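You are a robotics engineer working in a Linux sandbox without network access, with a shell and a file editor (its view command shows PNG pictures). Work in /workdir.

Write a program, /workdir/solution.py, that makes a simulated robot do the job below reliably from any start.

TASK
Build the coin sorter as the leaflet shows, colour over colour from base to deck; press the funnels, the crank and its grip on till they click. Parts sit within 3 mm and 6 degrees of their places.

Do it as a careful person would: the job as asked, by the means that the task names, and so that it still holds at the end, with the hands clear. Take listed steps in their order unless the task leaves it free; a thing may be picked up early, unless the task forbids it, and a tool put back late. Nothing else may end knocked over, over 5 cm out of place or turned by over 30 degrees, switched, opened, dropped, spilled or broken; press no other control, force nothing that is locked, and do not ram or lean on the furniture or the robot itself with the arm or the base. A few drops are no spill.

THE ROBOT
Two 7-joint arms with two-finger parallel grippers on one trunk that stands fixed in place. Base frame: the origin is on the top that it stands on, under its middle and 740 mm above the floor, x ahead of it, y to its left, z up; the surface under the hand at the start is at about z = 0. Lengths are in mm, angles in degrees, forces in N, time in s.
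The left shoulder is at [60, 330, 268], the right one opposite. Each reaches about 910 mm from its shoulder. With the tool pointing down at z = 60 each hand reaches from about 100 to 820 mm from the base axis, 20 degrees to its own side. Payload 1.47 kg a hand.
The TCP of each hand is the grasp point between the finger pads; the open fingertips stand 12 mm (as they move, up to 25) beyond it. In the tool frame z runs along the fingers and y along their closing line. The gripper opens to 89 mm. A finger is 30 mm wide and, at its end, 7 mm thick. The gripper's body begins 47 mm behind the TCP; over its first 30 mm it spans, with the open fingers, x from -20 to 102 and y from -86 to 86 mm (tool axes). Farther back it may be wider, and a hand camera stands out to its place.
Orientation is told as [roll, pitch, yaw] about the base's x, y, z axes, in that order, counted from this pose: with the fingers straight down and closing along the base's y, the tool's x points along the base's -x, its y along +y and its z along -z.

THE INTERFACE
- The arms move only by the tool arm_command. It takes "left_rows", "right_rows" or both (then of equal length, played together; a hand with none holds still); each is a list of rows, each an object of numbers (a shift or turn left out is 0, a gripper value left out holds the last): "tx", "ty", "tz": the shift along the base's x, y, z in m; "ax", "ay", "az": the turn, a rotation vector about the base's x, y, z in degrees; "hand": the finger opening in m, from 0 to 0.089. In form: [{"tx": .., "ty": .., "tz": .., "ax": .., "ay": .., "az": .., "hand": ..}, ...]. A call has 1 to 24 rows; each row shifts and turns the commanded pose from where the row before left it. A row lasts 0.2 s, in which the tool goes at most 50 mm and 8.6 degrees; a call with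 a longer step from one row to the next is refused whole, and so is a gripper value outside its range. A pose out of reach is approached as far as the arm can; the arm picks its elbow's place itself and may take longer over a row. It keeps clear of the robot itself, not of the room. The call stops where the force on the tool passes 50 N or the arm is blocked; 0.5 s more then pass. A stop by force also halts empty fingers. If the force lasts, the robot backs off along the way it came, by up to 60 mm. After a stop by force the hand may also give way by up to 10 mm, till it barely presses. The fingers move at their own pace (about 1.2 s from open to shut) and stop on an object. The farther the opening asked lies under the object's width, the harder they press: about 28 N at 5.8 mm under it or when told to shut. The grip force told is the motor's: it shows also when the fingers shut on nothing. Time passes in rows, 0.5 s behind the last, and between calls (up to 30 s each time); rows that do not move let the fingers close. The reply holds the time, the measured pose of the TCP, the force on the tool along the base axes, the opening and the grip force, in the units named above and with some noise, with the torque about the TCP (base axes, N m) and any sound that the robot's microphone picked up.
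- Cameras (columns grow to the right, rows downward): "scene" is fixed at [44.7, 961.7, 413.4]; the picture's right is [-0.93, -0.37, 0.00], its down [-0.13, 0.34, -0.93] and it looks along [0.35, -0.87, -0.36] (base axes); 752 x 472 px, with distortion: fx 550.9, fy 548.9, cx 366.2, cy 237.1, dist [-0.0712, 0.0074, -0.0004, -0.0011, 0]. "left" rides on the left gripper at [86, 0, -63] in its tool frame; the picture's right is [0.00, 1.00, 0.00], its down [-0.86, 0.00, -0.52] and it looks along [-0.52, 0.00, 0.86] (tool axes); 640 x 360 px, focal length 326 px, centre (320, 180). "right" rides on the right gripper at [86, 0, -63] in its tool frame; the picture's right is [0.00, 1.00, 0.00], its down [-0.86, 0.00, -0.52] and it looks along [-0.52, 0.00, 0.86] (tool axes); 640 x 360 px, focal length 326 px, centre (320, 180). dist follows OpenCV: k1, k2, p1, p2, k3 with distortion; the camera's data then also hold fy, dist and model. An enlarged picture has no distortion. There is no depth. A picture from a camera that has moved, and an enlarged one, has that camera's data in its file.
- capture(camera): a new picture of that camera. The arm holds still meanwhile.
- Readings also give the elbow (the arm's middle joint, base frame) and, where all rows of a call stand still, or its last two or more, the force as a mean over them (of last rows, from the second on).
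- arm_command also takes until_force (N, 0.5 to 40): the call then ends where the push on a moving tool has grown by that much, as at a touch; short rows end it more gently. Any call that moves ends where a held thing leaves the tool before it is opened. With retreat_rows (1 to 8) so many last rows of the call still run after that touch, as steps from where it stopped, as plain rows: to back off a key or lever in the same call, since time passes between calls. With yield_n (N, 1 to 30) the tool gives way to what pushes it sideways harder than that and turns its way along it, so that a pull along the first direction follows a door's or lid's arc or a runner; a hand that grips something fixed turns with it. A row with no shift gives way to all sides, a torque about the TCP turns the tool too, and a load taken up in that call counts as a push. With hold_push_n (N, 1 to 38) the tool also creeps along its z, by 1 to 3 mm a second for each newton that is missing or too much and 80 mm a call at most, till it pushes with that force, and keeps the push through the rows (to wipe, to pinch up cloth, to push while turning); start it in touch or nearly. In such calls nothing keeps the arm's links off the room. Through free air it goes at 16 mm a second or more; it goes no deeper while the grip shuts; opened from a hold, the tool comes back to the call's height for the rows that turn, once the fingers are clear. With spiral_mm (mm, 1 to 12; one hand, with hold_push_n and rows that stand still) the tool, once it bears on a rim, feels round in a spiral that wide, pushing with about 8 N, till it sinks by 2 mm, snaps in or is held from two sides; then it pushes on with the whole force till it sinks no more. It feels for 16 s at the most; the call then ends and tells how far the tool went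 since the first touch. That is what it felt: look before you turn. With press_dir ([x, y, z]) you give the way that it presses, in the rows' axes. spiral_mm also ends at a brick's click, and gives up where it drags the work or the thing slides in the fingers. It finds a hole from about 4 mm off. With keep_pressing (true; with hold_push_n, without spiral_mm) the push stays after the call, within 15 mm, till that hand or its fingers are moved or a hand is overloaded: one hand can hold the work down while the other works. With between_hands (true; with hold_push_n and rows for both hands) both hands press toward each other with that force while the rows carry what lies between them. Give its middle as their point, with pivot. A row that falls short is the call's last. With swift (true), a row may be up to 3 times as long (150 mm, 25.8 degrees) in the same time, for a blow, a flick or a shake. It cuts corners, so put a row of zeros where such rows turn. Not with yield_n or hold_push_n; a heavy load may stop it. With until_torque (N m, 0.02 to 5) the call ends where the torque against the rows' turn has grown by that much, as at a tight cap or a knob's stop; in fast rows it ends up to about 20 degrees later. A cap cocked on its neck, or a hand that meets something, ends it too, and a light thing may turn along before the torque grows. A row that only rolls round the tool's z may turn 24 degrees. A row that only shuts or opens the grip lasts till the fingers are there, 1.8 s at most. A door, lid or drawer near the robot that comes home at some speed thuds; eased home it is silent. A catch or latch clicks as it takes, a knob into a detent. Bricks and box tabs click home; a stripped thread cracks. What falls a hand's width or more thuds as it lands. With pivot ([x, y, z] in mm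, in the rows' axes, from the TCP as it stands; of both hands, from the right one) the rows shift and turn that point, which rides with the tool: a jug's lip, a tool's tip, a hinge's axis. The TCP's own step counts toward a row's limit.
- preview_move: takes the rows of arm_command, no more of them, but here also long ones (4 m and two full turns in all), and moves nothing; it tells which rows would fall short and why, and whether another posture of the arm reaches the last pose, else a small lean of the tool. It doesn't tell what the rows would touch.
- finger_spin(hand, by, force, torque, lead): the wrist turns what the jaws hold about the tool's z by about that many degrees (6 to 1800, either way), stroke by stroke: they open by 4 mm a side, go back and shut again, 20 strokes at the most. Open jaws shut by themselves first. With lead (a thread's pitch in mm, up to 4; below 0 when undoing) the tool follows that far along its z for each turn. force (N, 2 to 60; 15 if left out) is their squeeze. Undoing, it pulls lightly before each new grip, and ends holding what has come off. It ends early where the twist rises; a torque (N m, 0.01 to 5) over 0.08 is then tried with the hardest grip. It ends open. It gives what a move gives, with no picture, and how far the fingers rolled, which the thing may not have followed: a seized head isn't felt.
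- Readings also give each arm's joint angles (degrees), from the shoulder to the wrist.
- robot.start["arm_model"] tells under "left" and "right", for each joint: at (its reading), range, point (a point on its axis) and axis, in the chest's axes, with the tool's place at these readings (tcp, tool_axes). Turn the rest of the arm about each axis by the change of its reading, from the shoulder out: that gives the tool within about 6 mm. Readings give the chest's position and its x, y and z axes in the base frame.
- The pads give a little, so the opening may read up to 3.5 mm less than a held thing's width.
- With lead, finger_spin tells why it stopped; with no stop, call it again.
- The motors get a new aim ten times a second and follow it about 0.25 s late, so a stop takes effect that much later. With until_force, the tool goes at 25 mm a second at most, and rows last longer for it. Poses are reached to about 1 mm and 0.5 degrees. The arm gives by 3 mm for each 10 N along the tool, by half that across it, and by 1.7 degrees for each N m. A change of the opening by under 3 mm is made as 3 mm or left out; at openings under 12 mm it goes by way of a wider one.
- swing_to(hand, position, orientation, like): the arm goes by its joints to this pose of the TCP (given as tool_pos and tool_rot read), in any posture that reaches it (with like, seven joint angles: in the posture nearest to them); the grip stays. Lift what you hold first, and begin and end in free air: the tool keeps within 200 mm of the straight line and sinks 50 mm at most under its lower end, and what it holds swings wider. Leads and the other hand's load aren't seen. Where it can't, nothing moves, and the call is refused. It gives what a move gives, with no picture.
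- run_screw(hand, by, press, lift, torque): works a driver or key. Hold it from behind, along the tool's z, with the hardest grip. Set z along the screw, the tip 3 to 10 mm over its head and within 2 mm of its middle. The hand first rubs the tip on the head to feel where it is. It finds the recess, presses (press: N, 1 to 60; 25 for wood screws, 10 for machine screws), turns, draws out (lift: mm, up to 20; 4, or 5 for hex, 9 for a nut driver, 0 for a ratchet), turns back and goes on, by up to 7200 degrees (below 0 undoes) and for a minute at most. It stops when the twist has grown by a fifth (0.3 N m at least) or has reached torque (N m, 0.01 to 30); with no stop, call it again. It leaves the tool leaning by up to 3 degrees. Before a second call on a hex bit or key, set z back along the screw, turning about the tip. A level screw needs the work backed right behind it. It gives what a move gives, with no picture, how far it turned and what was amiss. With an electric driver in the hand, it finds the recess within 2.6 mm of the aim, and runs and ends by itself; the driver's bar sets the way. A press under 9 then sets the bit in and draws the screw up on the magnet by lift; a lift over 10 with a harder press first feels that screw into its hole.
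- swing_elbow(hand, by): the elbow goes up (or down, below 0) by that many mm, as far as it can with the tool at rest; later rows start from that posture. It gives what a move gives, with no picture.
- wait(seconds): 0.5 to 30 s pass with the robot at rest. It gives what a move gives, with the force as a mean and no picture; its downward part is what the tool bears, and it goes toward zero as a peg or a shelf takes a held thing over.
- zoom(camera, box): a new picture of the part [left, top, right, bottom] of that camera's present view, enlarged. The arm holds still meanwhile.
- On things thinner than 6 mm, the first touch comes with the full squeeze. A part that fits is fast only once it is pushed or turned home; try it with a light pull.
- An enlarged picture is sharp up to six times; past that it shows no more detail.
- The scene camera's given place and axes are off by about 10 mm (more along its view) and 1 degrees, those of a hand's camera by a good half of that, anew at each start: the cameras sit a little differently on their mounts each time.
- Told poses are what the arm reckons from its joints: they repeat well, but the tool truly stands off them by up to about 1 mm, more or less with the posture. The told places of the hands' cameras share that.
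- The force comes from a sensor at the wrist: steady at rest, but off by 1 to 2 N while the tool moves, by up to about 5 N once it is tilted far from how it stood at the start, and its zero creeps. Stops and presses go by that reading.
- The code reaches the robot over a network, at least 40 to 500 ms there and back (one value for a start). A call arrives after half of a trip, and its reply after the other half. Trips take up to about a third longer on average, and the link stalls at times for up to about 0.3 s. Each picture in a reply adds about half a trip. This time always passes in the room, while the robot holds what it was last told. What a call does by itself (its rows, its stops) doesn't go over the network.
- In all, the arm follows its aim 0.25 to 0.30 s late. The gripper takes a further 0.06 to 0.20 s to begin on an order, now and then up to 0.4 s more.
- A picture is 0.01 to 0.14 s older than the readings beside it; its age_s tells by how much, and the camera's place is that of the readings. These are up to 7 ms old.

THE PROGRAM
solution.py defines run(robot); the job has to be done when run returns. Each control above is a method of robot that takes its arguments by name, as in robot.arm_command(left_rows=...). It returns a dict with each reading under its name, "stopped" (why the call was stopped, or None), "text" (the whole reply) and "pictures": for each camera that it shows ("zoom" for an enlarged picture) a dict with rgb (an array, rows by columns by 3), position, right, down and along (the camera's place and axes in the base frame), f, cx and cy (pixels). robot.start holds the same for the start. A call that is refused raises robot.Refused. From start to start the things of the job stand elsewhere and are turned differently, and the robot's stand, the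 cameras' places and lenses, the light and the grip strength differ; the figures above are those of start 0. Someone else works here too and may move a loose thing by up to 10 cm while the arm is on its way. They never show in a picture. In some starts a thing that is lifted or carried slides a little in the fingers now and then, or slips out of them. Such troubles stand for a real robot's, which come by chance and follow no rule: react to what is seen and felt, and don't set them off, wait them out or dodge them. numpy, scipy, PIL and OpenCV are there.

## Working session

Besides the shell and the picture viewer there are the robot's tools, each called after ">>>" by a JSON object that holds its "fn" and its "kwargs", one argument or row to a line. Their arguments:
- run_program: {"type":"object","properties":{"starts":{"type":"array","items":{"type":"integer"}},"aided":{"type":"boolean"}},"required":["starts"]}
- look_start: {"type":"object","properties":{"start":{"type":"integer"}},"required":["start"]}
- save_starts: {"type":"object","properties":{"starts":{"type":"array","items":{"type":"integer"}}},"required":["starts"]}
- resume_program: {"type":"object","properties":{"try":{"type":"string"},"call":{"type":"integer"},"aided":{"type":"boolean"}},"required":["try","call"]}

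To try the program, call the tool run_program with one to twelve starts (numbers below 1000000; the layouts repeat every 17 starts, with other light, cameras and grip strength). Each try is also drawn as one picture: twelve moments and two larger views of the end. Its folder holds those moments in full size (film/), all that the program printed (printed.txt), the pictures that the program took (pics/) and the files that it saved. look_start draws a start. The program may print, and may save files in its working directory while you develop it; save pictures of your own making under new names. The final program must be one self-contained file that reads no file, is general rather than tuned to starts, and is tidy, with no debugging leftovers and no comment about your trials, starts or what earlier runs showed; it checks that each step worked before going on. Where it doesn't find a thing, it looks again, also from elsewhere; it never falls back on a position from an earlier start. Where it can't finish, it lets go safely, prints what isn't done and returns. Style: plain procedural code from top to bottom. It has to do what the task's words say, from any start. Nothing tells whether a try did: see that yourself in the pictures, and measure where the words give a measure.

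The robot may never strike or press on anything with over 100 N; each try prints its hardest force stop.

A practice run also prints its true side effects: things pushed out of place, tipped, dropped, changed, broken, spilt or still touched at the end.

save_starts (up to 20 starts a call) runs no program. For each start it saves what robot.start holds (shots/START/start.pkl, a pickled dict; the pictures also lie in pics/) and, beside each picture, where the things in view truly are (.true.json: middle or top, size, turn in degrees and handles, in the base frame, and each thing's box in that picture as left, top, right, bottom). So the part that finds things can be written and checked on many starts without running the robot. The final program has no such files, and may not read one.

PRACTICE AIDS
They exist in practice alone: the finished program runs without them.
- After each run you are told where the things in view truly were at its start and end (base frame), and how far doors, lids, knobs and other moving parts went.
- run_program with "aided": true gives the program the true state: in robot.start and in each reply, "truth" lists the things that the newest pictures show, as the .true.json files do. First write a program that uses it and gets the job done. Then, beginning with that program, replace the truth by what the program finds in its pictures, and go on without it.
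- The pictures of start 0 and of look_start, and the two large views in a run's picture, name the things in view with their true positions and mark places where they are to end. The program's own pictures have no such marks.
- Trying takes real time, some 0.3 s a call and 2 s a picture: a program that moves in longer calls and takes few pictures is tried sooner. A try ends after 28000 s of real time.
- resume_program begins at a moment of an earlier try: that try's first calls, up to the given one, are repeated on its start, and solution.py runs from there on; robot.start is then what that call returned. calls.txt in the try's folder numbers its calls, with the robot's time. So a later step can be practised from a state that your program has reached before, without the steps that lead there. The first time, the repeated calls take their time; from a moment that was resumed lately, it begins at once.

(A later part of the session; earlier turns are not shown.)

```bash
cd /workdir/dev; cat src/c_*.py src/d_*.py src/e_*.py
```

```text
# ---------------------------------------------------------------- taking pictures

CAMERA_TILT = 31.2
CAMERA = shift(86, 0, -63) @ turn(1, -CAMERA_TILT) @ turn(2, 90)
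FOCAL, PICTURE = 326.4, np.array([640, 360])


def photograph(job, arm, item=None, margin=12):
    """A picture from the hand's camera; with a thing given, it is enlarged to just hold that with a margin."""
    pause(job)
    box = None
    if item is not None:
        corners = np.mgrid[-1:2:2, -1:2:2, -1:2:2].reshape(3, -1).T
        points = place(item.pose, item.middle + corners * (item.high - item.middle + margin))
        seen = place(inverse(tool_of(job, arm) @ CAMERA @ arm.mount), points)
        pixels = seen[:, :2] / np.maximum(seen[:, 2:], 1) * FOCAL + PICTURE / 2
        share = max((np.ptp(pixels, axis=0) / PICTURE).max(), 0.25)
        if share < 0.8:
            half = np.array([16, 9]) * int(share * 20 + 1)
            centre = np.clip((pixels.min(0) + pixels.max(0)) / 2, half, PICTURE - half).astype(int)
            box = np.r_[centre - half, centre + half].tolist()
    if box is None:
        picture = order(job, 'capture', camera=arm.name)['pictures'][arm.name]
    else:
        picture = order(job, 'zoom', camera=arm.name, box=box)['pictures']['zoom']
    tool = tool_of(job, arm)
    return Record(arm=arm, rgb=picture['rgb'], tool=tool, focal=picture['f'],
                  centre=np.array([picture['cx'], picture['cy']]) - 0.5,
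                  fingers=thing('fingers', finger_solids(opening_of(job, arm)), tool), layers={})


def camera_of(shot):
    return shot.tool @ CAMERA @ shot.arm.mount


def in_plain_sight(eye, points, things):
    """Which of the points an eye sees past the things."""
    rays = points[:, None] + unit(eye - points)[:, None] * (np.linspace(1.2, 14, 50) ** 2)[:, None]
    return distance(things, rays, 0.0).min(1) > -0.2


def sight_is_clear(job, arm, joints, target):
    """Whether the camera, in this posture, sees the target past the robot's own links."""
    other = other_arm(job, arm)
    own, radii, tool = arm_balls(arm, joints)
    others, other_radii, _ = arm_balls(other, other.rest)
    links = len(arm.balls)
    centres, radii = np.r_[own[0, :links], others[0]], np.r_[radii[:links], other_radii]
    ray = np.linspace(place(tool[0], CAMERA[:3, 3]), target, 25)[3:-2]
    screens = [item for item in job.room if item.name in ('foot', 'stand', 'mast', 'leaflet')]
    return (norm(ray[:, None] - centres) - radii).min() > 10 and distance(screens, ray, 15).min() > 10


def go_and_face(job, arms, target, reach, lean=0.0, elsewhere=(), item=None):
    """Bring a hand's camera to look at the target from that far off, and tell which arm it is.

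    The view leans from the vertical by about lean; it comes from another side than the places in elsewhere,
    and from one where little hides the thing; of a tube or the grip it shows an end.
    """
    points = target[None] + 10 * UP if item is None else place(item.pose, item.skin[::len(item.skin) // 30 + 1])
    for _ in range(5):
        options = []
        for tilt, yaw in ((tilt, yaw) for tilt in (0, 15, 30, 45) for yaw in range(0, 360, 30)):
            camera = shift(*target) @ turn(2, yaw + 90) @ turn(0, 180 - tilt) @ shift(z=-reach)
            tool = camera @ inverse(CAMERA)
            sameness = sum(max(0, 40 - angle_between(unit(eye - target), -camera[:3, 2])) for eye in elsewhere)
            shown = in_plain_sight(camera[:3, 3], points, seen_things(job, item)).mean()
            if item is not None and item.kind in ('tube', 'grip'):
                shown *= 0.4 + abs(camera[:3, 2] @ item.pose[:3, 2])
            for arm in arms:
                balls = hand_balls(job, arm)
                gap = room_for(obstacles(job), place(tool, balls[:, :3]), balls[:, 3])
                found = best_posture(job, arm, [tool]) if gap > 20 else None
                if found and sight_is_clear(job, arm, found[1], target):
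                    cost = found[0] + 2 * abs(tilt - lean) + 3 * sameness - 150 * shown + 15 * arm.resting
                    options.append((cost, arm, found[1]))
        if not options:
            reach += 50
            continue
        _, arm, joints = min(options, key=first)
        try:
            travel(job, arm, joints)
            return arm
        except Setback:
            continue
    raise Setback('no camera can be brought to look there')


def look_around(job, arms, target, views, item=None, margin=25):
    """Pictures of a place, or of the thing there, each from another side; views are their distances and leans."""
    shots = []
    for reach, lean in views:
        arm = go_and_face(job, arms, target, reach, lean, [camera_of(shot)[:3, 3] for shot in shots], item)
        arms = [arm]
        shots.append(photograph(job, arm, item, margin))
    return shots
# ---------------------------------------------------------------- fitting models to pictures

def project(shot, points):
    camera = camera_of(shot)
    seen = (points - camera[:3, 3]) @ camera[:3, :3]
    return seen[..., :2] / np.maximum(seen[..., 2:], 1) * shot.focal + shot.centre


def in_picture(pixels, border=3):
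    return ((pixels > border) & (pixels < PICTURE - 1 - border)).all(-1)


def creases_of(item):
    """Points along the edges of a model: place, direction, the two faces' normals, and how the edge bends."""
    spacing = max(3.0, norm(item.high - item.low) / 40)
    rows = []

    def add(*fields):
        count = max(len(field) for field in fields if np.ndim(field) == 2)
        rows.append(np.hstack([np.broadcast_to(field, (count, np.shape(field)[-1])) for field in fields]))

    def circle(centre, radius, before, after, bend):
        count = max(12, int(2 * np.pi * radius / spacing))
        out = np.c_[around(1, np.arange(count) * 360 / count), np.zeros(count)]
        add(centre + radius * out, np.cross(UP, out), before[0] * out + before[1] * UP,
            after[0] * out + after[1] * UP, [bend])

    def line(a, b, before, after, bend):
        count = int(norm(b - a) / spacing) + 1
        add(a + (np.arange(count)[:, None] + 0.5) / count * (b - a), unit(b - a), before, after, [bend])

    for solid in item.solids:
        following = np.roll(solid.outline, -1, 0)
        normals = unit(following - solid.outline) @ [[0, -1], [1, 0]]
        for a, b, before, after in zip(solid.outline, following, np.roll(normals, 1, 0), normals):
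            bend = np.degrees(np.arctan2(before[0] * after[1] - before[1] * after[0], before @ after))
            if solid.axis is None:
                bottom, top, side = solid.low[2], solid.high[2], np.r_[after, 0]
                line(np.r_[a, top], np.r_[b, top], side, UP, 90)
                line(np.r_[a, bottom], np.r_[b, bottom], side, -UP, 90)
                line(np.r_[a, bottom], np.r_[a, top], np.r_[before, 0], side, bend)
            elif a[0] > 0:
                circle(np.r_[solid.axis, a[1]], a[0], before, after, bend)
    for x, y, z, radius in item.marks:
        face = (0, np.sign(z - item.low[2] - 0.1))
        circle(np.array([x, y, z]), radius, face, face, 90)
    return np.vstack(rows)


def contours(item, eye):
    """Points and directions of the lines that a model shows to an eye, all in the model's own frame."""
    if not hasattr(item, 'creases'):
        item.creases = creases_of(item)
    points, directions, before, after, bend = np.split(item.creases, [3, 6, 9, 12], axis=1)
    facing = np.c_[((eye - points) * before).sum(1), ((eye - points) * after).sum(1)] > 0
    shown = (facing.all(1) & (np.abs(bend[:, 0]) > 60)) | ((facing.sum(1) == 1) & (bend[:, 0] > 0))
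    points, directions = [points[shown]], [directions[shown]]
    for solid in (solid for solid in item.solids if solid.axis is not None):
        towards = eye[:2] - solid.axis
        for a, b in zip(solid.outline, np.roll(solid.outline, -1, 0)):
            outward, upward = b[1] - a[1], a[0] - b[0]
            cosine = (outward * a[0] + upward * (a[1] - eye[2])) / max(outward * norm(towards), 1e-9)
            if outward > 2 and abs(cosine) < 0.95:
                for side in (-1, 1):
                    out = around(1, np.degrees(np.arctan2(towards[1], towards[0]) + side * np.arccos(cosine)))
                    ends = np.r_[solid.axis + a[0] * out, a[1]], np.r_[solid.axis + b[0] * out, b[1]]
                    points.append(np.linspace(*ends, int(outward / 3) + 3)[1:-1])
                    directions.append(np.tile(unit(ends[1] - ends[0]), (len(points[-1]), 1)))
    return np.vstack(points), np.vstack(directions)


def unhidden(shot, points, things):
    """Which of the points the picture shows, past the things and the fingers."""
    eye = camera_of(shot)[:3, 3]
    shown = in_picture(project(shot, points)) & (points[:, 2] > -3)
    rays = np.linspace(points[shown], eye, 60)[:-4].swapaxes(0, 1)
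    shown[shown] = in_plain_sight(eye, points[shown], things) & (distance([shot.fingers], rays, 3.0).min(1) > 2)
    return shown


def shown_contours(shot, item, pose, things=()):
    points, directions = contours(item, place(inverse(pose), camera_of(shot)[:3, 3]))
    shown = unhidden(shot, place(pose, points), [posed(item, pose), *things])
    return points[shown], directions[shown]


def picture_lines(shot, pose, points, directions):
    """Where contour points lie in the picture, and which way they run there."""
    pixels = project(shot, place(pose, points))
    return pixels, unit(project(shot, place(pose, points + 0.1 * directions)) - pixels)


def sample(layer, pixels):
    spots = pixels.reshape(-1, pixels.shape[-2], 2).astype(np.float32)
    values = cv2.remap(layer, spots, None, cv2.INTER_LINEAR, borderMode=cv2.BORDER_REPLICATE)
    return values.reshape(pixels.shape[:-1] + layer.shape[2:])


def tones(shot):
    """The picture, smoothed, on a scale on which edges count alike in light and shade."""
    if 'tones' not in shot.layers:
        shot.layers['tones'] = np.log(cv2.GaussianBlur(shot.rgb.astype(np.float32), (0, 0), 0.9) + 25)
    return shot.layers['tones']


def edges_near(shot, pixels, along, width):
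    """For each point of a line, the offset across it of the likeliest edge; NaN where there is none."""
    across = along @ [[0, 1], [-1, 0]]
    offsets = np.arange(-width - 1.5, width + 1.6, 0.5)
    strip = pixels[:, None] + offsets[:, None] * across[:, None]
    behind, here, ahead = (sample(tones(shot), strip + step * along[:, None]) for step in (-1.5, 0, 1.5))
    mean = (behind + here + ahead) / 3
    strength = norm(mean[:, 2:] - mean[:, :-2])
    askew = norm(ahead - behind)[:, 2:-2] / 3
    left, peak, right = strength[:, :-2], strength[:, 1:-1], strength[:, 2:]
    offsets = offsets[2:-2] + 0.25 * np.clip((left - right) / np.minimum(left + right - 2 * peak, -1e-6), -1, 1)
    merit = np.sqrt(np.minimum(peak, 0.4)) * np.exp(-(offsets / width) ** 2)
    merit *= (peak >= left) & (peak >= right) & (peak > 0.035) & (askew < 0.5 * peak)
    best = np.arange(len(pixels)), merit.argmax(1)
    return np.where(merit[best] > 0, offsets[best], np.nan)


def share_found(pose, lines):
    """The share of the contours that lie on edges; it counts for less where those all run one way."""
    shares = []
    for shot, points, directions in lines:
        pixels, along = picture_lines(shot, pose, points, directions)
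        found = np.nan_to_num(np.exp(-edges_near(shot, pixels, along, 1.5) ** 2 / 2))
        spreads = [np.linalg.det(along.T * weights @ along + 2 * weights.mean() * np.eye(2))
                   for weights in (found, np.ones(len(found)))]
        shares.append(min(found.mean(), 1.2 * np.sqrt(max(spreads[0], 0) / spreads[1])))
    return np.average(shares, weights=[len(line[1]) for line in lines])


def fit(item, pose, shots, slack, things=(), axes=np.eye(3), widths=(5, 3, 2, 1.5), mount_slack=()):
    """Shift and turn a model until its contours lie on the edges in the pictures.

    slack tells how far it may be off, in mm along the axes and in degrees about them. With mount_slack,
    the mount of the pictures' camera is put right as well. Gives the pose and the share of the contours found.
    """
    arm, mount = shots[0].arm, shots[0].arm.mount
    spread = np.r_[slack, mount_slack]

    def state(scaled):
        change = scaled * spread
        if len(mount_slack):
            arm.mount = varied(mount, change[6:])
        return varied(pose, np.r_[axes @ change[:3], axes @ change[3:6]], item.middle)

    def misses(scaled, matches):
        moved = state(scaled)
        return [((project(shot, place(moved, points)) - edges) * across).sum(1)
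                for shot, points, edges, across in matches]

    scaled, lines = np.zeros(len(spread)), []
    for round_, width in enumerate(widths):
        moved, matches = state(scaled), []
        if round_ in (0, 2):
            lines = [(shot, *shown_contours(shot, item, moved, things)) for shot in shots]
            lines = [line for line in lines if len(line[1]) > 8]
        for shot, points, directions in lines:
            pixels, along = picture_lines(shot, moved, points, directions)
            offsets, across = edges_near(shot, pixels, along, width), along @ [[0, 1], [-1, 0]]
            found = np.isfinite(offsets)
            matches.append((shot, points[found], (pixels + offsets[:, None] * across)[found], across[found]))
        if sum(len(match[1]) for match in matches) < 8:
            return moved, 0.0
        for _ in range(3):
            miss = np.concatenate(misses(scaled, matches))
            slopes = np.array([np.concatenate(misses(scaled + step, matches)) - miss
                               for step in 1e-3 * np.eye(len(spread))]) / 1e-3
            weights = min(1, 40 * len(matches) / len(miss)) / (1 + (3 * miss / width) ** 2) / (width / 3) ** 2
            scaled -= np.linalg.solve(slopes * weights @ slopes.T + np.eye(len(spread)),
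                                      slopes * weights @ miss + scaled)
    return state(scaled), share_found(state(scaled), lines)
# ---------------------------------------------------------------- finding things

BENCH = np.array([(-60.0, -450.0), (700.0, 660.0)])
# For each colour, the ramps of hue, saturation and brightness within which a pixel counts as it.
COLOURS = {
    'red': ((-30, -12, 12, 19), (0.15, 0.3, 9, 10), (0.1, 0.2, 9, 10)),
    'orange': ((12, 19, 28.5, 32), (0.25, 0.42, 9, 10), (0.15, 0.3, 9, 10)),
    'yellow': ((35.5, 39.5, 56, 70), (0.25, 0.38, 9, 10), (0.2, 0.4, 9, 10)),
    'green': ((60, 90, 150, 165), (0.1, 0.22, 9, 10), (0.08, 0.16, 9, 10)),
    'blue': ((180, 200, 235, 255), (0.12, 0.25, 9, 10), (0.08, 0.16, 9, 10)),
    'wood': ((27, 30.5, 38, 42), (0.2, 0.3, 0.62, 0.75), (0.4, 0.6, 9, 10)),
    'cream': ((-99, -98, 998, 999), (-2, -1, 0.27, 0.38), (0.65, 1.0, 9, 10)),
    'dark': ((-99, -98, 998, 999), (-2, -1, 0.3, 0.55), (-2, -1, 0.6, 1.6)),
    'steel': ((-99, -98, 998, 999), (-2, -1, 0.45, 0.7), (-2, -1, 9, 10)),
}


def balance_white(arm, shots):
    """Set a camera's colour gains by the bench's wood, which fills most of the pictures."""
    spots = np.mgrid[100:550:10, -400:600:10, 0:1].reshape(3, -1).T
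    pixels = np.vstack([sample(shot.rgb, project(shot, spots[unhidden(shot, spots, [])])) for shot in shots]) + 1.0
    tint = np.log(pixels / pixels[:, 1:2])
    warmth = tint[:, 0] - tint[:, 2]
    arm.gains = np.exp([0.19, 0, -0.33] - np.median(tint[warmth > np.median(warmth)], 0))


def colour_layer(shot, colour):
    """How well each pixel fits a colour, from 0 to 1."""
    if 'hsv' not in shot.layers:
        balanced = cv2.GaussianBlur(shot.rgb, (0, 0), 1) * shot.arm.gains
        hsv = cv2.cvtColor(balanced.astype(np.float32), cv2.COLOR_RGB2HSV)
        shot.layers['hsv'] = (hsv[..., 0] + 60) % 360 - 60, hsv[..., 1], hsv[..., 2] / 140
    if colour not in shot.layers:
        fits = [np.interp(values, ramp, (0, 1, 1, 0)) for values, ramp in zip(shot.layers['hsv'], COLOURS[colour])]
        shot.layers[colour] = np.prod(fits, 0).astype(np.float32)
    return shot.layers[colour]


def edge_layers(shot, reach):
    """For each of eight directions, how clear (0 to 255) an edge runs that way within reach of each pixel."""
    if 'edges' not in shot.layers:
        dx, dy = (cv2.Sobel(tones(shot), cv2.CV_32F, *axis, scale=1 / 8) for axis in ((1, 0), (0, 1)))
        slopes = np.array([norm(dx * s - dy * c) for c, s in around(1, np.arange(8) * 22.5).tolist()])
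        clear = np.clip((slopes - 1.5 * np.roll(slopes, 4, 0) - 0.02) / 0.09, 0, 1)
        shot.layers['edges'] = (clear * 255).astype(np.uint8)
    kernel = cv2.getStructuringElement(cv2.MORPH_ELLIPSE if reach < 8 else cv2.MORPH_RECT, (2 * reach + 1,) * 2)
    return np.array([cv2.dilate(layer, kernel).ravel() for layer in shot.layers['edges']])


def open_view(shot, things):
    """1 at the pixels that neither the fingers nor the things cover."""
    mask = np.zeros(PICTURE[::-1], np.uint8)
    mask[2:-2, 2:-2] = 1
    for item in [shot.fingers, *things]:
        for solid in item.solids:
            corners = place(item.pose, surface([solid], 25.0))
            corners = corners[place(inverse(camera_of(shot)), corners)[:, 2] > 30]
            if len(corners) > 2:
                cv2.fillConvexPoly(mask, cv2.convexHull(project(shot, corners).astype(np.int32)), 0)
    return mask


def pixel_numbers(shot, points, shifts):
    """The number of the pixel under each point, for each shift of them all; those outside fall on the border."""
    camera = camera_of(shot)
    seen = ((points - camera[:3, 3]) @ camera[:3, :3]).T.astype(np.float32)
    seen = seen[:, None] + (shifts @ camera[:3, :3]).T.astype(np.float32)[..., None]
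    scale = np.float32(shot.focal) / np.maximum(seen[2], 1)
    column, row = (np.clip(seen[k] * scale + np.float32(shot.centre[k] + 0.5), 0, PICTURE[k] - 1) for k in (0, 1))
    return row.astype(np.int32) * PICTURE[0] + column.astype(np.int32)


def pixel_size(shot, pose):
    """About how many mm a pixel covers at the height of a pose."""
    return (camera_of(shot)[2, 3] - pose[2, 3]) / shot.focal


def resting_poses(item, rests):
    """The poses in which a thing may lie on the bench, with its middle over the origin."""
    poses = []
    for rest in rests:
        period = item.period if abs(rest[2, 2]) > 0.999 else 180 if item.two_ended else 360
        yaws = np.arange(0, period or 1, 10 if item.period else 15)
        poses += [grounded(item, pose) for pose in turn(2, yaws) @ rest]
    return poses


def search_view(item, pose, shot, things, grain):
    """What a search for the thing needs of a picture: its open pixels, its edges, and the pixels worth trying."""
    pixel = pixel_size(shot, pose)
    mask = open_view(shot, things)
    colour, points = next(iter(item.paint.items()))
    span = int(norm(item.middle - points).mean() / pixel) + 1
    coloured = cv2.blur(colour_layer(shot, colour) * mask, (2 * span + 1,) * 2) > 0.02
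    crossed = edge_layers(shot, span)
    likely = (coloured & (mask > 0)).ravel() & (np.minimum(crossed[:4], crossed[4:]).max(0) > 128)
    edges = sum(edge_layers(shot, max(1, round(reach * grain / pixel))) // 2 for reach in (0.8, 1.6))
    return Record(shot=shot, mask=mask.ravel(), likely=likely, edges=edges)


def guesses(item, shots, things, area, rests, heights):
    """Poses within an area in which the thing's contours and colours roughly fit the pictures, the best first."""
    level = shift(z=min(heights))
    grain = max(norm(item.high - item.low) / 64, min(pixel_size(shot, level) for shot in shots))
    steps = np.arange(-23, 24, 2) * grain
    grid = np.stack(np.meshgrid(steps, steps, heights), -1).reshape(-1, 3)
    screens = [other for other in things if other.name not in ('base', 'deck') or other.pose[2, 3] > max(heights)]
    views = [search_view(item, level, shot, screens, grain) for shot in shots]
    poses, found = resting_poses(item, rests), []
    centre = np.array([[0, 0, min(place(poses[0], item.middle)[2], 60)]])
    for x, y in np.mgrid[tuple(slice(low + 24 * grain, high + 24 * grain, 48 * grain)
                               for low, high in area.T)].reshape(2, -1).T:
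        shifts = grid + (x, y, 0)
        shifts = shifts[(shifts[:, :2] < area[1]).all(1) & (distance(things, shifts + 6 * UP, 5.0) > 0)]
        pixels = [pixel_numbers(view.shot, centre, shifts)[:, 0] for view in views]
        seeing = [view for view, numbers in zip(views, pixels) if view.mask[numbers].any()]
        shifts = shifts[np.any([view.likely[numbers] for view, numbers in zip(views, pixels)], 0)]
        for pose in poses if len(shifts) else ():
            found += best_shifts(item, pose, seeing, shifts)
    return sorted((guess for guess in found if guess[0] > 0.1), key=first, reverse=True)


def best_shifts(item, pose, views, shifts):
    """The score and the shifted pose for the best of the shifts at each height."""
    painted, counted = np.zeros((2, len(item.paint), len(shifts)))
    for view in views:
        for k, (colour, points) in enumerate(item.paint.items()):
            pixels = pixel_numbers(view.shot, place(pose, points), shifts)
            painted[k] += (colour_layer(view.shot, colour).ravel()[pixels] * view.mask[pixels]).sum(1)
            counted[k] += view.mask[pixels].sum(1)
    painted = (painted / (counted + 2)).mean(0)
    likely = painted > max(0.25, 0.6 * painted.max())
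    if not likely.any():
        return []
    shifts, lined, counted = shifts[likely], 0, 0
    there = shift(*shifts.mean(0)) @ pose
    for view in views:
        eye = place(inverse(there), camera_of(view.shot)[:3, 3])
        points, directions = contours(item, eye)
        chosen = np.arange(0, len(points), len(points) // 70 + 1)
        chosen = chosen[in_plain_sight(eye, points[chosen], [posed(item, np.eye(4))])]
        points, directions = points[chosen], directions[chosen]
        along = picture_lines(view.shot, there, points, directions)[1]
        way = np.round(np.arctan2(along[:, 1], along[:, 0]) * 8 / np.pi).astype(int) % 8
        pixels = pixel_numbers(view.shot, place(pose, points), shifts)
        lined += (view.edges[way, pixels] * view.mask[pixels]).mean(1) / 255
        counted += view.mask[pixels].mean(1)
    scores = lined / (counted + 0.4) * np.sqrt(painted[likely])
    best = [np.argmax(scores * (shifts[:, 2] == height)) for height in np.unique(shifts[:, 2])]
    return [(scores[k], shift(*shifts[k]) @ pose) for k in best]


def paint_match(item, pose, shots, things=()):
    """How well the colours in the pictures fit the thing in this pose, from 0 to 1."""
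    matches = []
    for colour, points in item.paint.items():
        points = place(pose, points)
        values = [sample(colour_layer(shot, colour), project(shot, points))[unhidden(shot, points, things)]
                  for shot in shots]
        matches.append(np.concatenate(values))
    return np.mean([values.mean() for values in matches if len(values)] or [0])


def shown_part(item, pose, shots, things):
    """The largest part of the thing that one of the pictures shows, from 0 to 1."""
    return max(unhidden(shot, place(pose, item.skin[::len(item.skin) // 60 + 1]), things).mean() for shot in shots)


def end_evidence(item, pose, shots, things):
    """How many more points are found than missed of the circles that tell the ends of a tube or the grip apart."""
    ends = [(64, item.high[0] - 3.1, 1)] if item.kind == 'tube' else [(0, 4.5, -1), (29.2, 6.9, 1)]
    out, total = np.c_[around(1, range(0, 360, 15)), np.zeros(24)], 0
    for shot in shots:
        sight = place(inverse(pose), camera_of(shot)[:3, 3])
        for height, radius, facing in ends:
            if facing * unit(sight - height * UP)[2] > 0.2:
                points = radius * out + height * UP
                offsets = edges_near(shot, *picture_lines(shot, pose, points, np.cross(UP, out)),
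                                     np.clip(0.7 * shot.focal / norm(sight), 1, 4))
                total += np.where(np.isfinite(offsets), 1, -1)[unhidden(shot, place(pose, points), things)].sum()
    return total


def other_way_round(item, pose, shots, things=()):
    """The fit of a tube or the grip with its ends swapped, if the pictures speak for that; else None."""
    if item.kind in ('tube', 'grip'):
        other, share = fit(item, pose @ end_over_end(item), shots, [3, 3, 2, 0.05, 0.05, 3], things)
        if end_evidence(item, other, shots, things) > end_evidence(item, pose, shots, things) + 10:
            return other, share
    return None


def settle(item, pose, shots, things, doubt, paint=0.6):
    """Fit a thing that lies about, at most about doubt off the pose. Gives (quality, pose).

    It keeps its lean unless it fits clearly better with another. The quality falls where its colours
    match by less than paint.
    """
    pixels = doubt / min(pixel_size(shot, pose) for shot in shots)
    if pixels > 4:
        pose = fit(item, pose, shots, [2 * doubt, 2 * doubt, 3, 0.05, 0.05, 8], things,
                   widths=np.linspace(min(1.5 * pixels, 20), 6, 3))[0]
    kept, kept_share = fit(item, pose, shots, [6, 6, 4, 0.05, 0.05, 10], things)
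    if kept_share > 0.3:
        kept, kept_share = other_way_round(item, kept, shots, things) or (kept, kept_share)
    tilted, tilted_share = fit(item, kept, shots, [4, 4, 4, 10, 10, 5], things)
    better = tilted_share > kept_share + 0.08 and angle_between(tilted[:3, 2], kept[:3, 2]) < 9.5
    pose, share = (tilted, tilted_share) if better else (kept, kept_share)
    askew = 4 < angle_between(pose[:3, 2], UP) % 90 < 86
    return share * min(1, paint_match(item, pose, shots, things) / paint) * (1 - 0.1 * askew), pose


def find(item, shots, things, area=BENCH, rests=None, heights=(0, TRAY_TOP), in_view=0.7):
    """The quality and the pose of the thing's best fit among those that lie free of the other things.

    A fit counts less where the pictures show less of the thing than the part in_view.
    """
    results, tried = [(0.0, None)], []
    grain = norm(item.high - item.low) / 64
    for score, pose in guesses(item, shots, things, area, item.rests if rests is None else rests, heights):
        middle = place(pose, item.middle)
        alike = [other for other in tried if norm(place(other, item.middle) - middle) < 20 * grain]
        alike = [other for other in alike if norm(other[2] - pose[2]) < 0.01]
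        if len(alike) > 1 or any(np.abs(other - pose)[:3, :3].max() < 0.4 for other in alike):
            continue
        if len(tried) == 16 or score < 0.6 * max(results, key=first)[0]:
            break
        tried.append(pose)
        quality, pose = settle(item, pose, shots, things, 2 * grain)
        skin = place(pose, item.skin)
        if (distance(things, np.r_[skin, skin + 6 * UP], 0.0).min() > -2.5
                and all(norm(place(pose, item.middle) - spot) > 15 for spot in item.ruled_out)):
            results.append((quality * min(1, shown_part(item, pose, shots, things) / in_view), pose))
    return max(results, key=first)
```

```bash
cd /workdir/dev; cat src/f_*.py src/g_*.py
```

```text
# ---------------------------------------------------------------- learning where everything is

FOUND = 0.42
SURVEY = {'right': [(430, -260), (430, 0), (160, -220), (160, 20)],
          'left': [(430, 240), (430, 480), (200, 480), (190, 240)]}
SEARCH_ORDER = ['base', 'deck', 'hopper ring', 'star wheel', 'funnel', 'tube', 'pillar', 'crank', 'grip']


def area_around(point, reach):
    return np.array([point[:2] - reach, point[:2] + reach])


def loose_parts(job):
    return [item for item in job.kit if item not in job.built and not item.missing]


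def look_over_bench(job, lean):
    """Pictures of the whole bench, from the hands that are free."""
    shots = []
    for name, targets in SURVEY.items():
        for target in targets:
            for arm in sorted(free_arms(job), key=lambda arm: arm.name != name):
                try:
                    go_and_face(job, [arm], np.array([*target, 0.0]), 430, lean)
                except Setback:
                    continue
                if opening_of(job, arm) < OPEN - 5:
                    set_fingers(job, arm, OPEN)
                shots.append(photograph(job, arm))
                break
    if not shots:
        raise Setback('the bench cannot be looked over')
    return shots


def calibrate(job, arm, base):
    """Learn how the camera truly sits on this hand, from pictures of the base."""
    for _ in range(3):
        views = [(330, 15), (290, 30), (290, 30), (340, 45), (330, 30)]
        shots = look_around(job, [arm], middle_of(base), views, base, margin=0)
        sightings = [(shot, *find(base, [shot], [], area_around(middle_of(base), 95), heights=(0,))) for shot in shots]
        sightings = [(shot, pose) for shot, quality, pose in sightings if quality > 0.3]
        if len(sightings) < 3:
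            continue
        corners = np.c_[CORNERS, np.full(4, base.high[2])]
        pixels = [project(shot, place(pose, corners)) for shot, pose in sightings]
        last = sightings[-1][1]
        rough = shift(*last[:2, 3]) @ turn(2, yaw_of(last))

        def misses(change):
            arm.mount = varied(np.eye(4), change[:6])
            base.pose = rough @ shift(*change[6:8]) @ turn(2, change[8])
            return np.concatenate([(project(shot, place(base.pose, corners)) - seen).ravel()
                                   for (shot, _), seen in zip(sightings, pixels)] + [change[:3] / 6, change[3:6]])

        misses(least_squares(misses, np.zeros(9), loss='soft_l1').x)
        base.pose, share = fit(base, base.pose, shots, [3, 3, 0.01, 0.01, 0.01, 2], widths=(8, 5, 3, 2, 1.5),
                               mount_slack=[4, 4, 6, 1, 1, 1])
        if share > 0.55:
            return
    raise Setback(f'the {arm.name} camera cannot be calibrated on the base')


def heights_for(item):
    """What a part may lie on: the bench, a tray, the deck's strips or what it was last seen on."""
    heights = [0, TRAY_TOP] + [20] * (item.kind == 'deck')
    last = 0 if item.missing else underside(item, item.pose)
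    return heights + [last] * bool(last > max(heights) + 4)


def note_pose(item, quality, pose):
    """Take a pose that was found for a part, if it is good enough; a round part gets its x axis upmost."""
    item.missing = quality < FOUND
    if not item.missing:
        pose = shift(z=max(0, -underside(item, pose))) @ pose
        upright = item.period or abs(pose[2, 2]) > 0.999
        item.pose = pose if upright else pose @ turn(2, np.degrees(np.arctan2(pose[2, 1], pose[2, 0])))
    return not item.missing


def inspect(job, item):
    """Look closely from two sides at where a part seems to be, and tell whether it is there."""
    middle, reach = middle_of(item), 190 + norm(item.high - item.low) / 2
    shots = look_around(job, free_arms(job), middle, [(reach, 35)] * 2, item)
    return note_pose(item, *find(item, shots, seen_things(job, item), area_around(middle, 15),
                                 heights=heights_for(item)))


def check_loose_parts(job, shots):
    """Mark as missing the loose parts that the pictures should show and do not."""
    for item in loose_parts(job):
        things = seen_things(job, item)
        showing = [shot for shot in shots if shown_part(item, item.pose, [shot], things) > 0.9]
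        if showing and settle(item, item.pose, showing, things, 3)[0] < 0.25:
            item.missing = True


def locate(job, item):
    """Search for a missing part: round the place where it was last, then over the whole bench from new angles."""
    item.ruled_out = []
    heights = [0, TRAY_TOP, 21] + [place(other.pose, 6 * UP)[2] for other in job.built if other.kind == 'deck']
    for lean in ([None] if item.pose is not None else []) + [15, 30]:
        if lean is None:
            target = middle_of(item) * (1, 1, 0)
            shots, area = look_around(job, free_arms(job), target, [(420, 15)] * 2), area_around(target, 180)
        else:
            shots, area = look_over_bench(job, lean), BENCH
        check_loose_parts(job, shots)
        for _ in range(3):
            quality, pose = find(item, shots, seen_things(job), area, heights=heights)
            if not note_pose(item, 1.25 * quality, pose):
                break
            if inspect(job, item):
                item.ruled_out = []
                return True
            item.ruled_out.append(middle_of(item))
    return False


def survey(job):
    """Find the base, calibrate both cameras on it, and find the leaflet and the parts."""
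    base, leaflet = job.kit[0], make_leaflet()
    unknown = thing('unknown', [block(90, 900, -900, 900, 0, 130), block(490, 900, -900, 900, 0, 280)], np.eye(4))
    job.room.append(unknown)
    for arm in job.arms.values():
        choose_rest(job, arm)
    shots = job.overview
    for lean in (0, 15, 30):
        shots += look_over_bench(job, lean)
        for arm in {shot.arm for shot in shots}:
            balance_white(arm, [shot for shot in shots if shot.arm is arm])
        if note_pose(base, *max((find(base, [shot], [], heights=(0,)) for shot in shots), key=first)):
            break
    else:
        raise Setback('the base is not to be found')
    for arm in reversed(job.arms.values()):
        calibrate(job, arm, base)
    quality, pose = find(leaflet, shots, [], heights=(0,))
    job.room.append(thing('leaflet', leaflet.solids, pose) if quality > 0.15 else
                    thing('leaflet', [block(510, 900, -900, 900, 0, 280)], np.eye(4)))
    doubtful = []
    for item in sorted(job.kit[1:], key=lambda item: SEARCH_ORDER.index(item.kind)):
        rests = item.rests[:1] if item.kind in ('pillar', 'crank') else item.rests
        quality, pose = find(item, shots, seen_things(job), rests=rests, heights=heights_for(item))
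        if note_pose(item, quality, pose) and (quality < 0.52 or pose[2, 2] < 0.9 or item.kind in ('pillar', 'grip')):
            doubtful.append(item)
    if not any(item.missing for item in job.kit):
        job.room.remove(unknown)
    for item in doubtful:
        inspect(job, item)
    for item in job.kit:
        if item.missing:
            locate(job, item)
    job.room = [item for item in job.room if item is not unknown]
    job.room += [thing('holder', [lathe([(10, 0), (17, 0), (17, 21), (10, 21)])], shift(*item.pose[:2, 3]))
                 for item in loose_parts(job) if item.kind == 'pillar']
# ---------------------------------------------------------------- planning a transfer

CRUISING_HEIGHT = 135.0
PICK_PLAY, RELEASE_PLAY = 14.0, 10.0
# Grasps that cost this much serve only to set a part aside or to turn it over.
MAKESHIFT = 150


def grasp_of(width, low, tilt=0, frame=LEVEL, across=None, cost=0):
    """A way to hold a part: the tool's pose in the part's frame, leaning by tilt from the z axis of a frame on it.

    The fingers reach down to the height low in that frame, and by across past its axis.
    """
    cos, sin = around(1, abs(tilt))
    across = 15 * cos + 10 * sin if across is None else across
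    tip = shift(np.sign(tilt) * (15 * cos - across), 0, low + 15 * sin)
    pose = frame @ tip @ turn(1, tilt) @ FINGERS_DOWN @ shift(z=-fingertip(width))
    return Record(pose=pose, width=width, cost=cost + 0.8 * abs(tilt) + 5 * (tilt < 0))


def grasps_of(item):
    """The ways to hold a part, the best first."""
    slight, aslant, width = (0, 20, -20), (45, -45, 60, -60, 75, -75, 90, -90), 2 * item.high[1]
    if item.kind == 'deck':
        grasps = [grasp_of(12, 9, tilt, frame) for tilt in slight for frame in turn(2, range(0, 360, 30))]
    elif item.kind == 'hopper ring':
        grasps = [grasp_of(5, 14, tilt, frame) for tilt in slight for frame in shift(60.6) @ turn(2, (90, 270))]
    elif item.kind == 'star wheel':
        grasps = [grasp_of(26, 22, tilt, frame) for tilt in slight for frame in turn(2, (0, 30, 60))]
    elif item.kind == 'crank':
        grasps = [grasp_of(22, 2.5, tilt, frame) for tilt in slight for frame in shift(3) @ turn(2, (0, 180))]
        grasps += [grasp_of(66, low, tilt, frame, 9, MAKESHIFT) for low, roll in ((-4, 0), (0, 180))
                   for tilt in aslant[:4] for frame in shift(22, 0, 6) @ turn(0, roll) @ turn(2, (90, 270))]
    else:
        low, low_aslant, low_inverted = {'tube': (38, 28, 22), 'funnel': (13, 7, 2.5), 'pillar': (74, 62, 40),
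                                         'grip': (8, 2.5, 0)}[item.kind]
        across = min(width / 2 - 2.5, 12)
        grasps = [grasp_of(width, low - abs(tilt) / 6, tilt) for tilt in (0, 15, -15, 30, -30)]
        grasps += [grasp_of(width, low_aslant, tilt, across=across) for tilt in aslant]
        grasps += [grasp_of(width, low_inverted, tilt, end_over_end(item), across, MAKESHIFT) for tilt in aslant]
    if item.kind == 'grip':
        endways = shift(*item.middle) @ turn(2, 90) @ turn(0, 90) @ turn(2, (0, 180))
        grasps += [grasp_of(item.high[2], -7.5, 0, frame, cost=MAKESHIFT) for frame in endways]
    return sorted(grasps, key=lambda grasp: grasp.cost)


def stations(item, pose, grasp, depth=12):
    """Poses of the tool about a grasp: drawn far back, just clear of the part, at it, and lifted with it."""
    tool = pose @ grasp
    clear = fingertip(0) - place(inverse(grasp), item.skin)[:, 2].min() + 8
    far = np.clip((CRUISING_HEIGHT + 25 - tool[2, 3]) / max(-tool[2, 2], 0.1), clear + 40, max(150, clear + 40))
    rise = max(CRUISING_HEIGHT - underside(item, pose), depth + 25)
    return tool @ shift(z=-far), tool @ shift(z=-clear), tool, shift(z=rise) @ tool


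def crowding(job, item, pose, grasp, opening, depth=12):
    """How tight it is for the gripper on its way to and from a grasp; infinite where it would touch something."""
    far, near, tool, lifted = stations(item, pose, grasp, depth)
    balls = gripper_balls(opening)
    centres = place(np.array([far, near, (near + tool) / 2, tool, (tool + lifted) / 2, lifted]), balls[:, :3])
    radii = balls[:, 3] + 4 * (balls[:, 3] > 0)
    if (centres[..., 2] - radii).min() < np.clip(underside(item, pose), 0, TRAY_TOP) + 1:
        return np.inf
    gaps = (distance(obstacles(job, [item]), centres, radii + 20) - radii).min(0)
    return np.inf if gaps.min() < 1.2 else (np.exp(-gaps / 5) * (1 + radii / 2)).sum()


def hidden_part(job, item, pose, tool):
    """How much of a part other things hide from the camera of a tool, from 0 to 1."""
    points = place(pose, item.skin[::len(item.skin) // 12 + 1])
    return 1 - in_plain_sight(place(tool, CAMERA[:3, 3]), points, seen_things(job, item)).mean()


def best_way(job, arm, item, poses, grasp, width, depth=None):
    """The best of the poses of a part to take it in, or with a depth to put it in: (cost, pose, joints) or None."""
    options, play = [], PICK_PLAY if depth is None else RELEASE_PLAY
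    for pose in poses:
        tight = crowding(job, item, pose, grasp, width + play, depth or 12) if (pose @ grasp)[2, 2] < 0.1 else np.inf
        if np.isfinite(tight):
            far, near, tool, lifted = stations(item, pose, grasp, depth or 12)
            found = best_posture(job, arm, [far, tool, lifted] if depth is None else [lifted, tool, far])
            if found and depth is None:
                tight += 50 * (hidden_part(job, item, pose, far) + hidden_part(job, item, pose, near))
            options += [(tight + found[0], pose, found[1])] if found else []
    return min(options, key=first, default=None)


def plan_transfer(job, item, goals, depth):
    """The best arm and grasp to take a part to one of the goals, which lie that deep in other parts; or None."""
    best, poses = None, same_poses(item, item.pose)
    if item.two_ended:
        poses = np.concatenate([poses, poses @ end_over_end(item)])
    for grasp in grasps_of(item):
        if (best and best.cost < grasp.cost + 45) or (depth and grasp.cost >= MAKESHIFT):
            break
        for arm in job.arms.values():
            take = best_way(job, arm, item, poses, grasp.pose, grasp.width)
            put = take and best_way(job, arm, item, goals, grasp.pose, grasp.width, depth)
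            cost = put and grasp.cost + take[0] + put[0] + 10 * arm.resting
            if put and (best is None or cost < best.cost):
                best = Record(cost=cost, arm=arm, grasp=grasp.pose, width=grasp.width, pose=take[1], joints=take[2])
    return best


def plan_step(job, step):
    return plan_transfer(job, step.item, same_poses(step.item, goal_of(step)), step.depth)


def plan_ahead(job, step):
    """The plan for a step as it would be once the steps before it are done."""
    poses = [item.pose for item in job.kit]
    for earlier in job.steps[:job.steps.index(step)]:
        earlier.item.pose = goal_of(earlier)
    plan = plan_step(job, step)
    for item, pose in zip(job.kit, poses):
        item.pose = pose
    return plan


def spare_places(job, item):
    """For each arm, up to three spots of bare bench that have much room about them."""
    spots = np.mgrid[140:520:20, -380:600:20, 0:1].reshape(3, -1).T.astype(float)
    radius = norm(item.high - item.low) / 2 + 12
    patch = np.vstack([around(radius * share, range(0, 360, 30)) for share in (0.4, 1)])
    patches = spots[:, None] + np.c_[patch, np.zeros(len(patch))]
    bare = np.max([(sample(colour_layer(shot, 'wood'), project(shot, patches))
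                    * in_picture(project(shot, patches))).mean(1) for shot in job.overview], 0)
    room = distance(obstacles(job), spots + 15 * UP, 120.0)
    room = np.minimum(room, distance(job.kit[:1], spots, 200.0) - 50)
    chosen = []
    for arm in job.arms.values():
        stretch = norm(spots[:, :2] - arm.shoulder[:2])
        merit = np.where((bare > 0.85) & (room > radius) & (stretch < 560), room - np.abs(stretch - 380) / 6, -np.inf)
        for _ in range(3):
            if np.isfinite(merit.max()):
                chosen.append(spots[merit.argmax()])
                merit[norm(spots - chosen[-1]) < 70] = -np.inf
    return chosen


def places_aside(job, item):
    """Sets of poses to put a part down in: upright if it stands well, else lying with its top toward the robot."""
    sets = [turn(2, range(0, 360, 30)) @ grounded(item, LEVEL)] * (item.kind != 'pillar')
    for rest in (rest for rest in item.rests if abs(rest[2, 2]) < 0.5):
        lying = turn(2, (-120, -90, -60)) @ grounded(item, rest)
        sets.append(lying if item.period else np.concatenate([lying @ turn(2, 90), lying @ turn(2, 270)]))
    spots = spare_places(job, item)
    return [[shift(*spot) @ pose for spot in spots for pose in poses] for poses in sets]
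```

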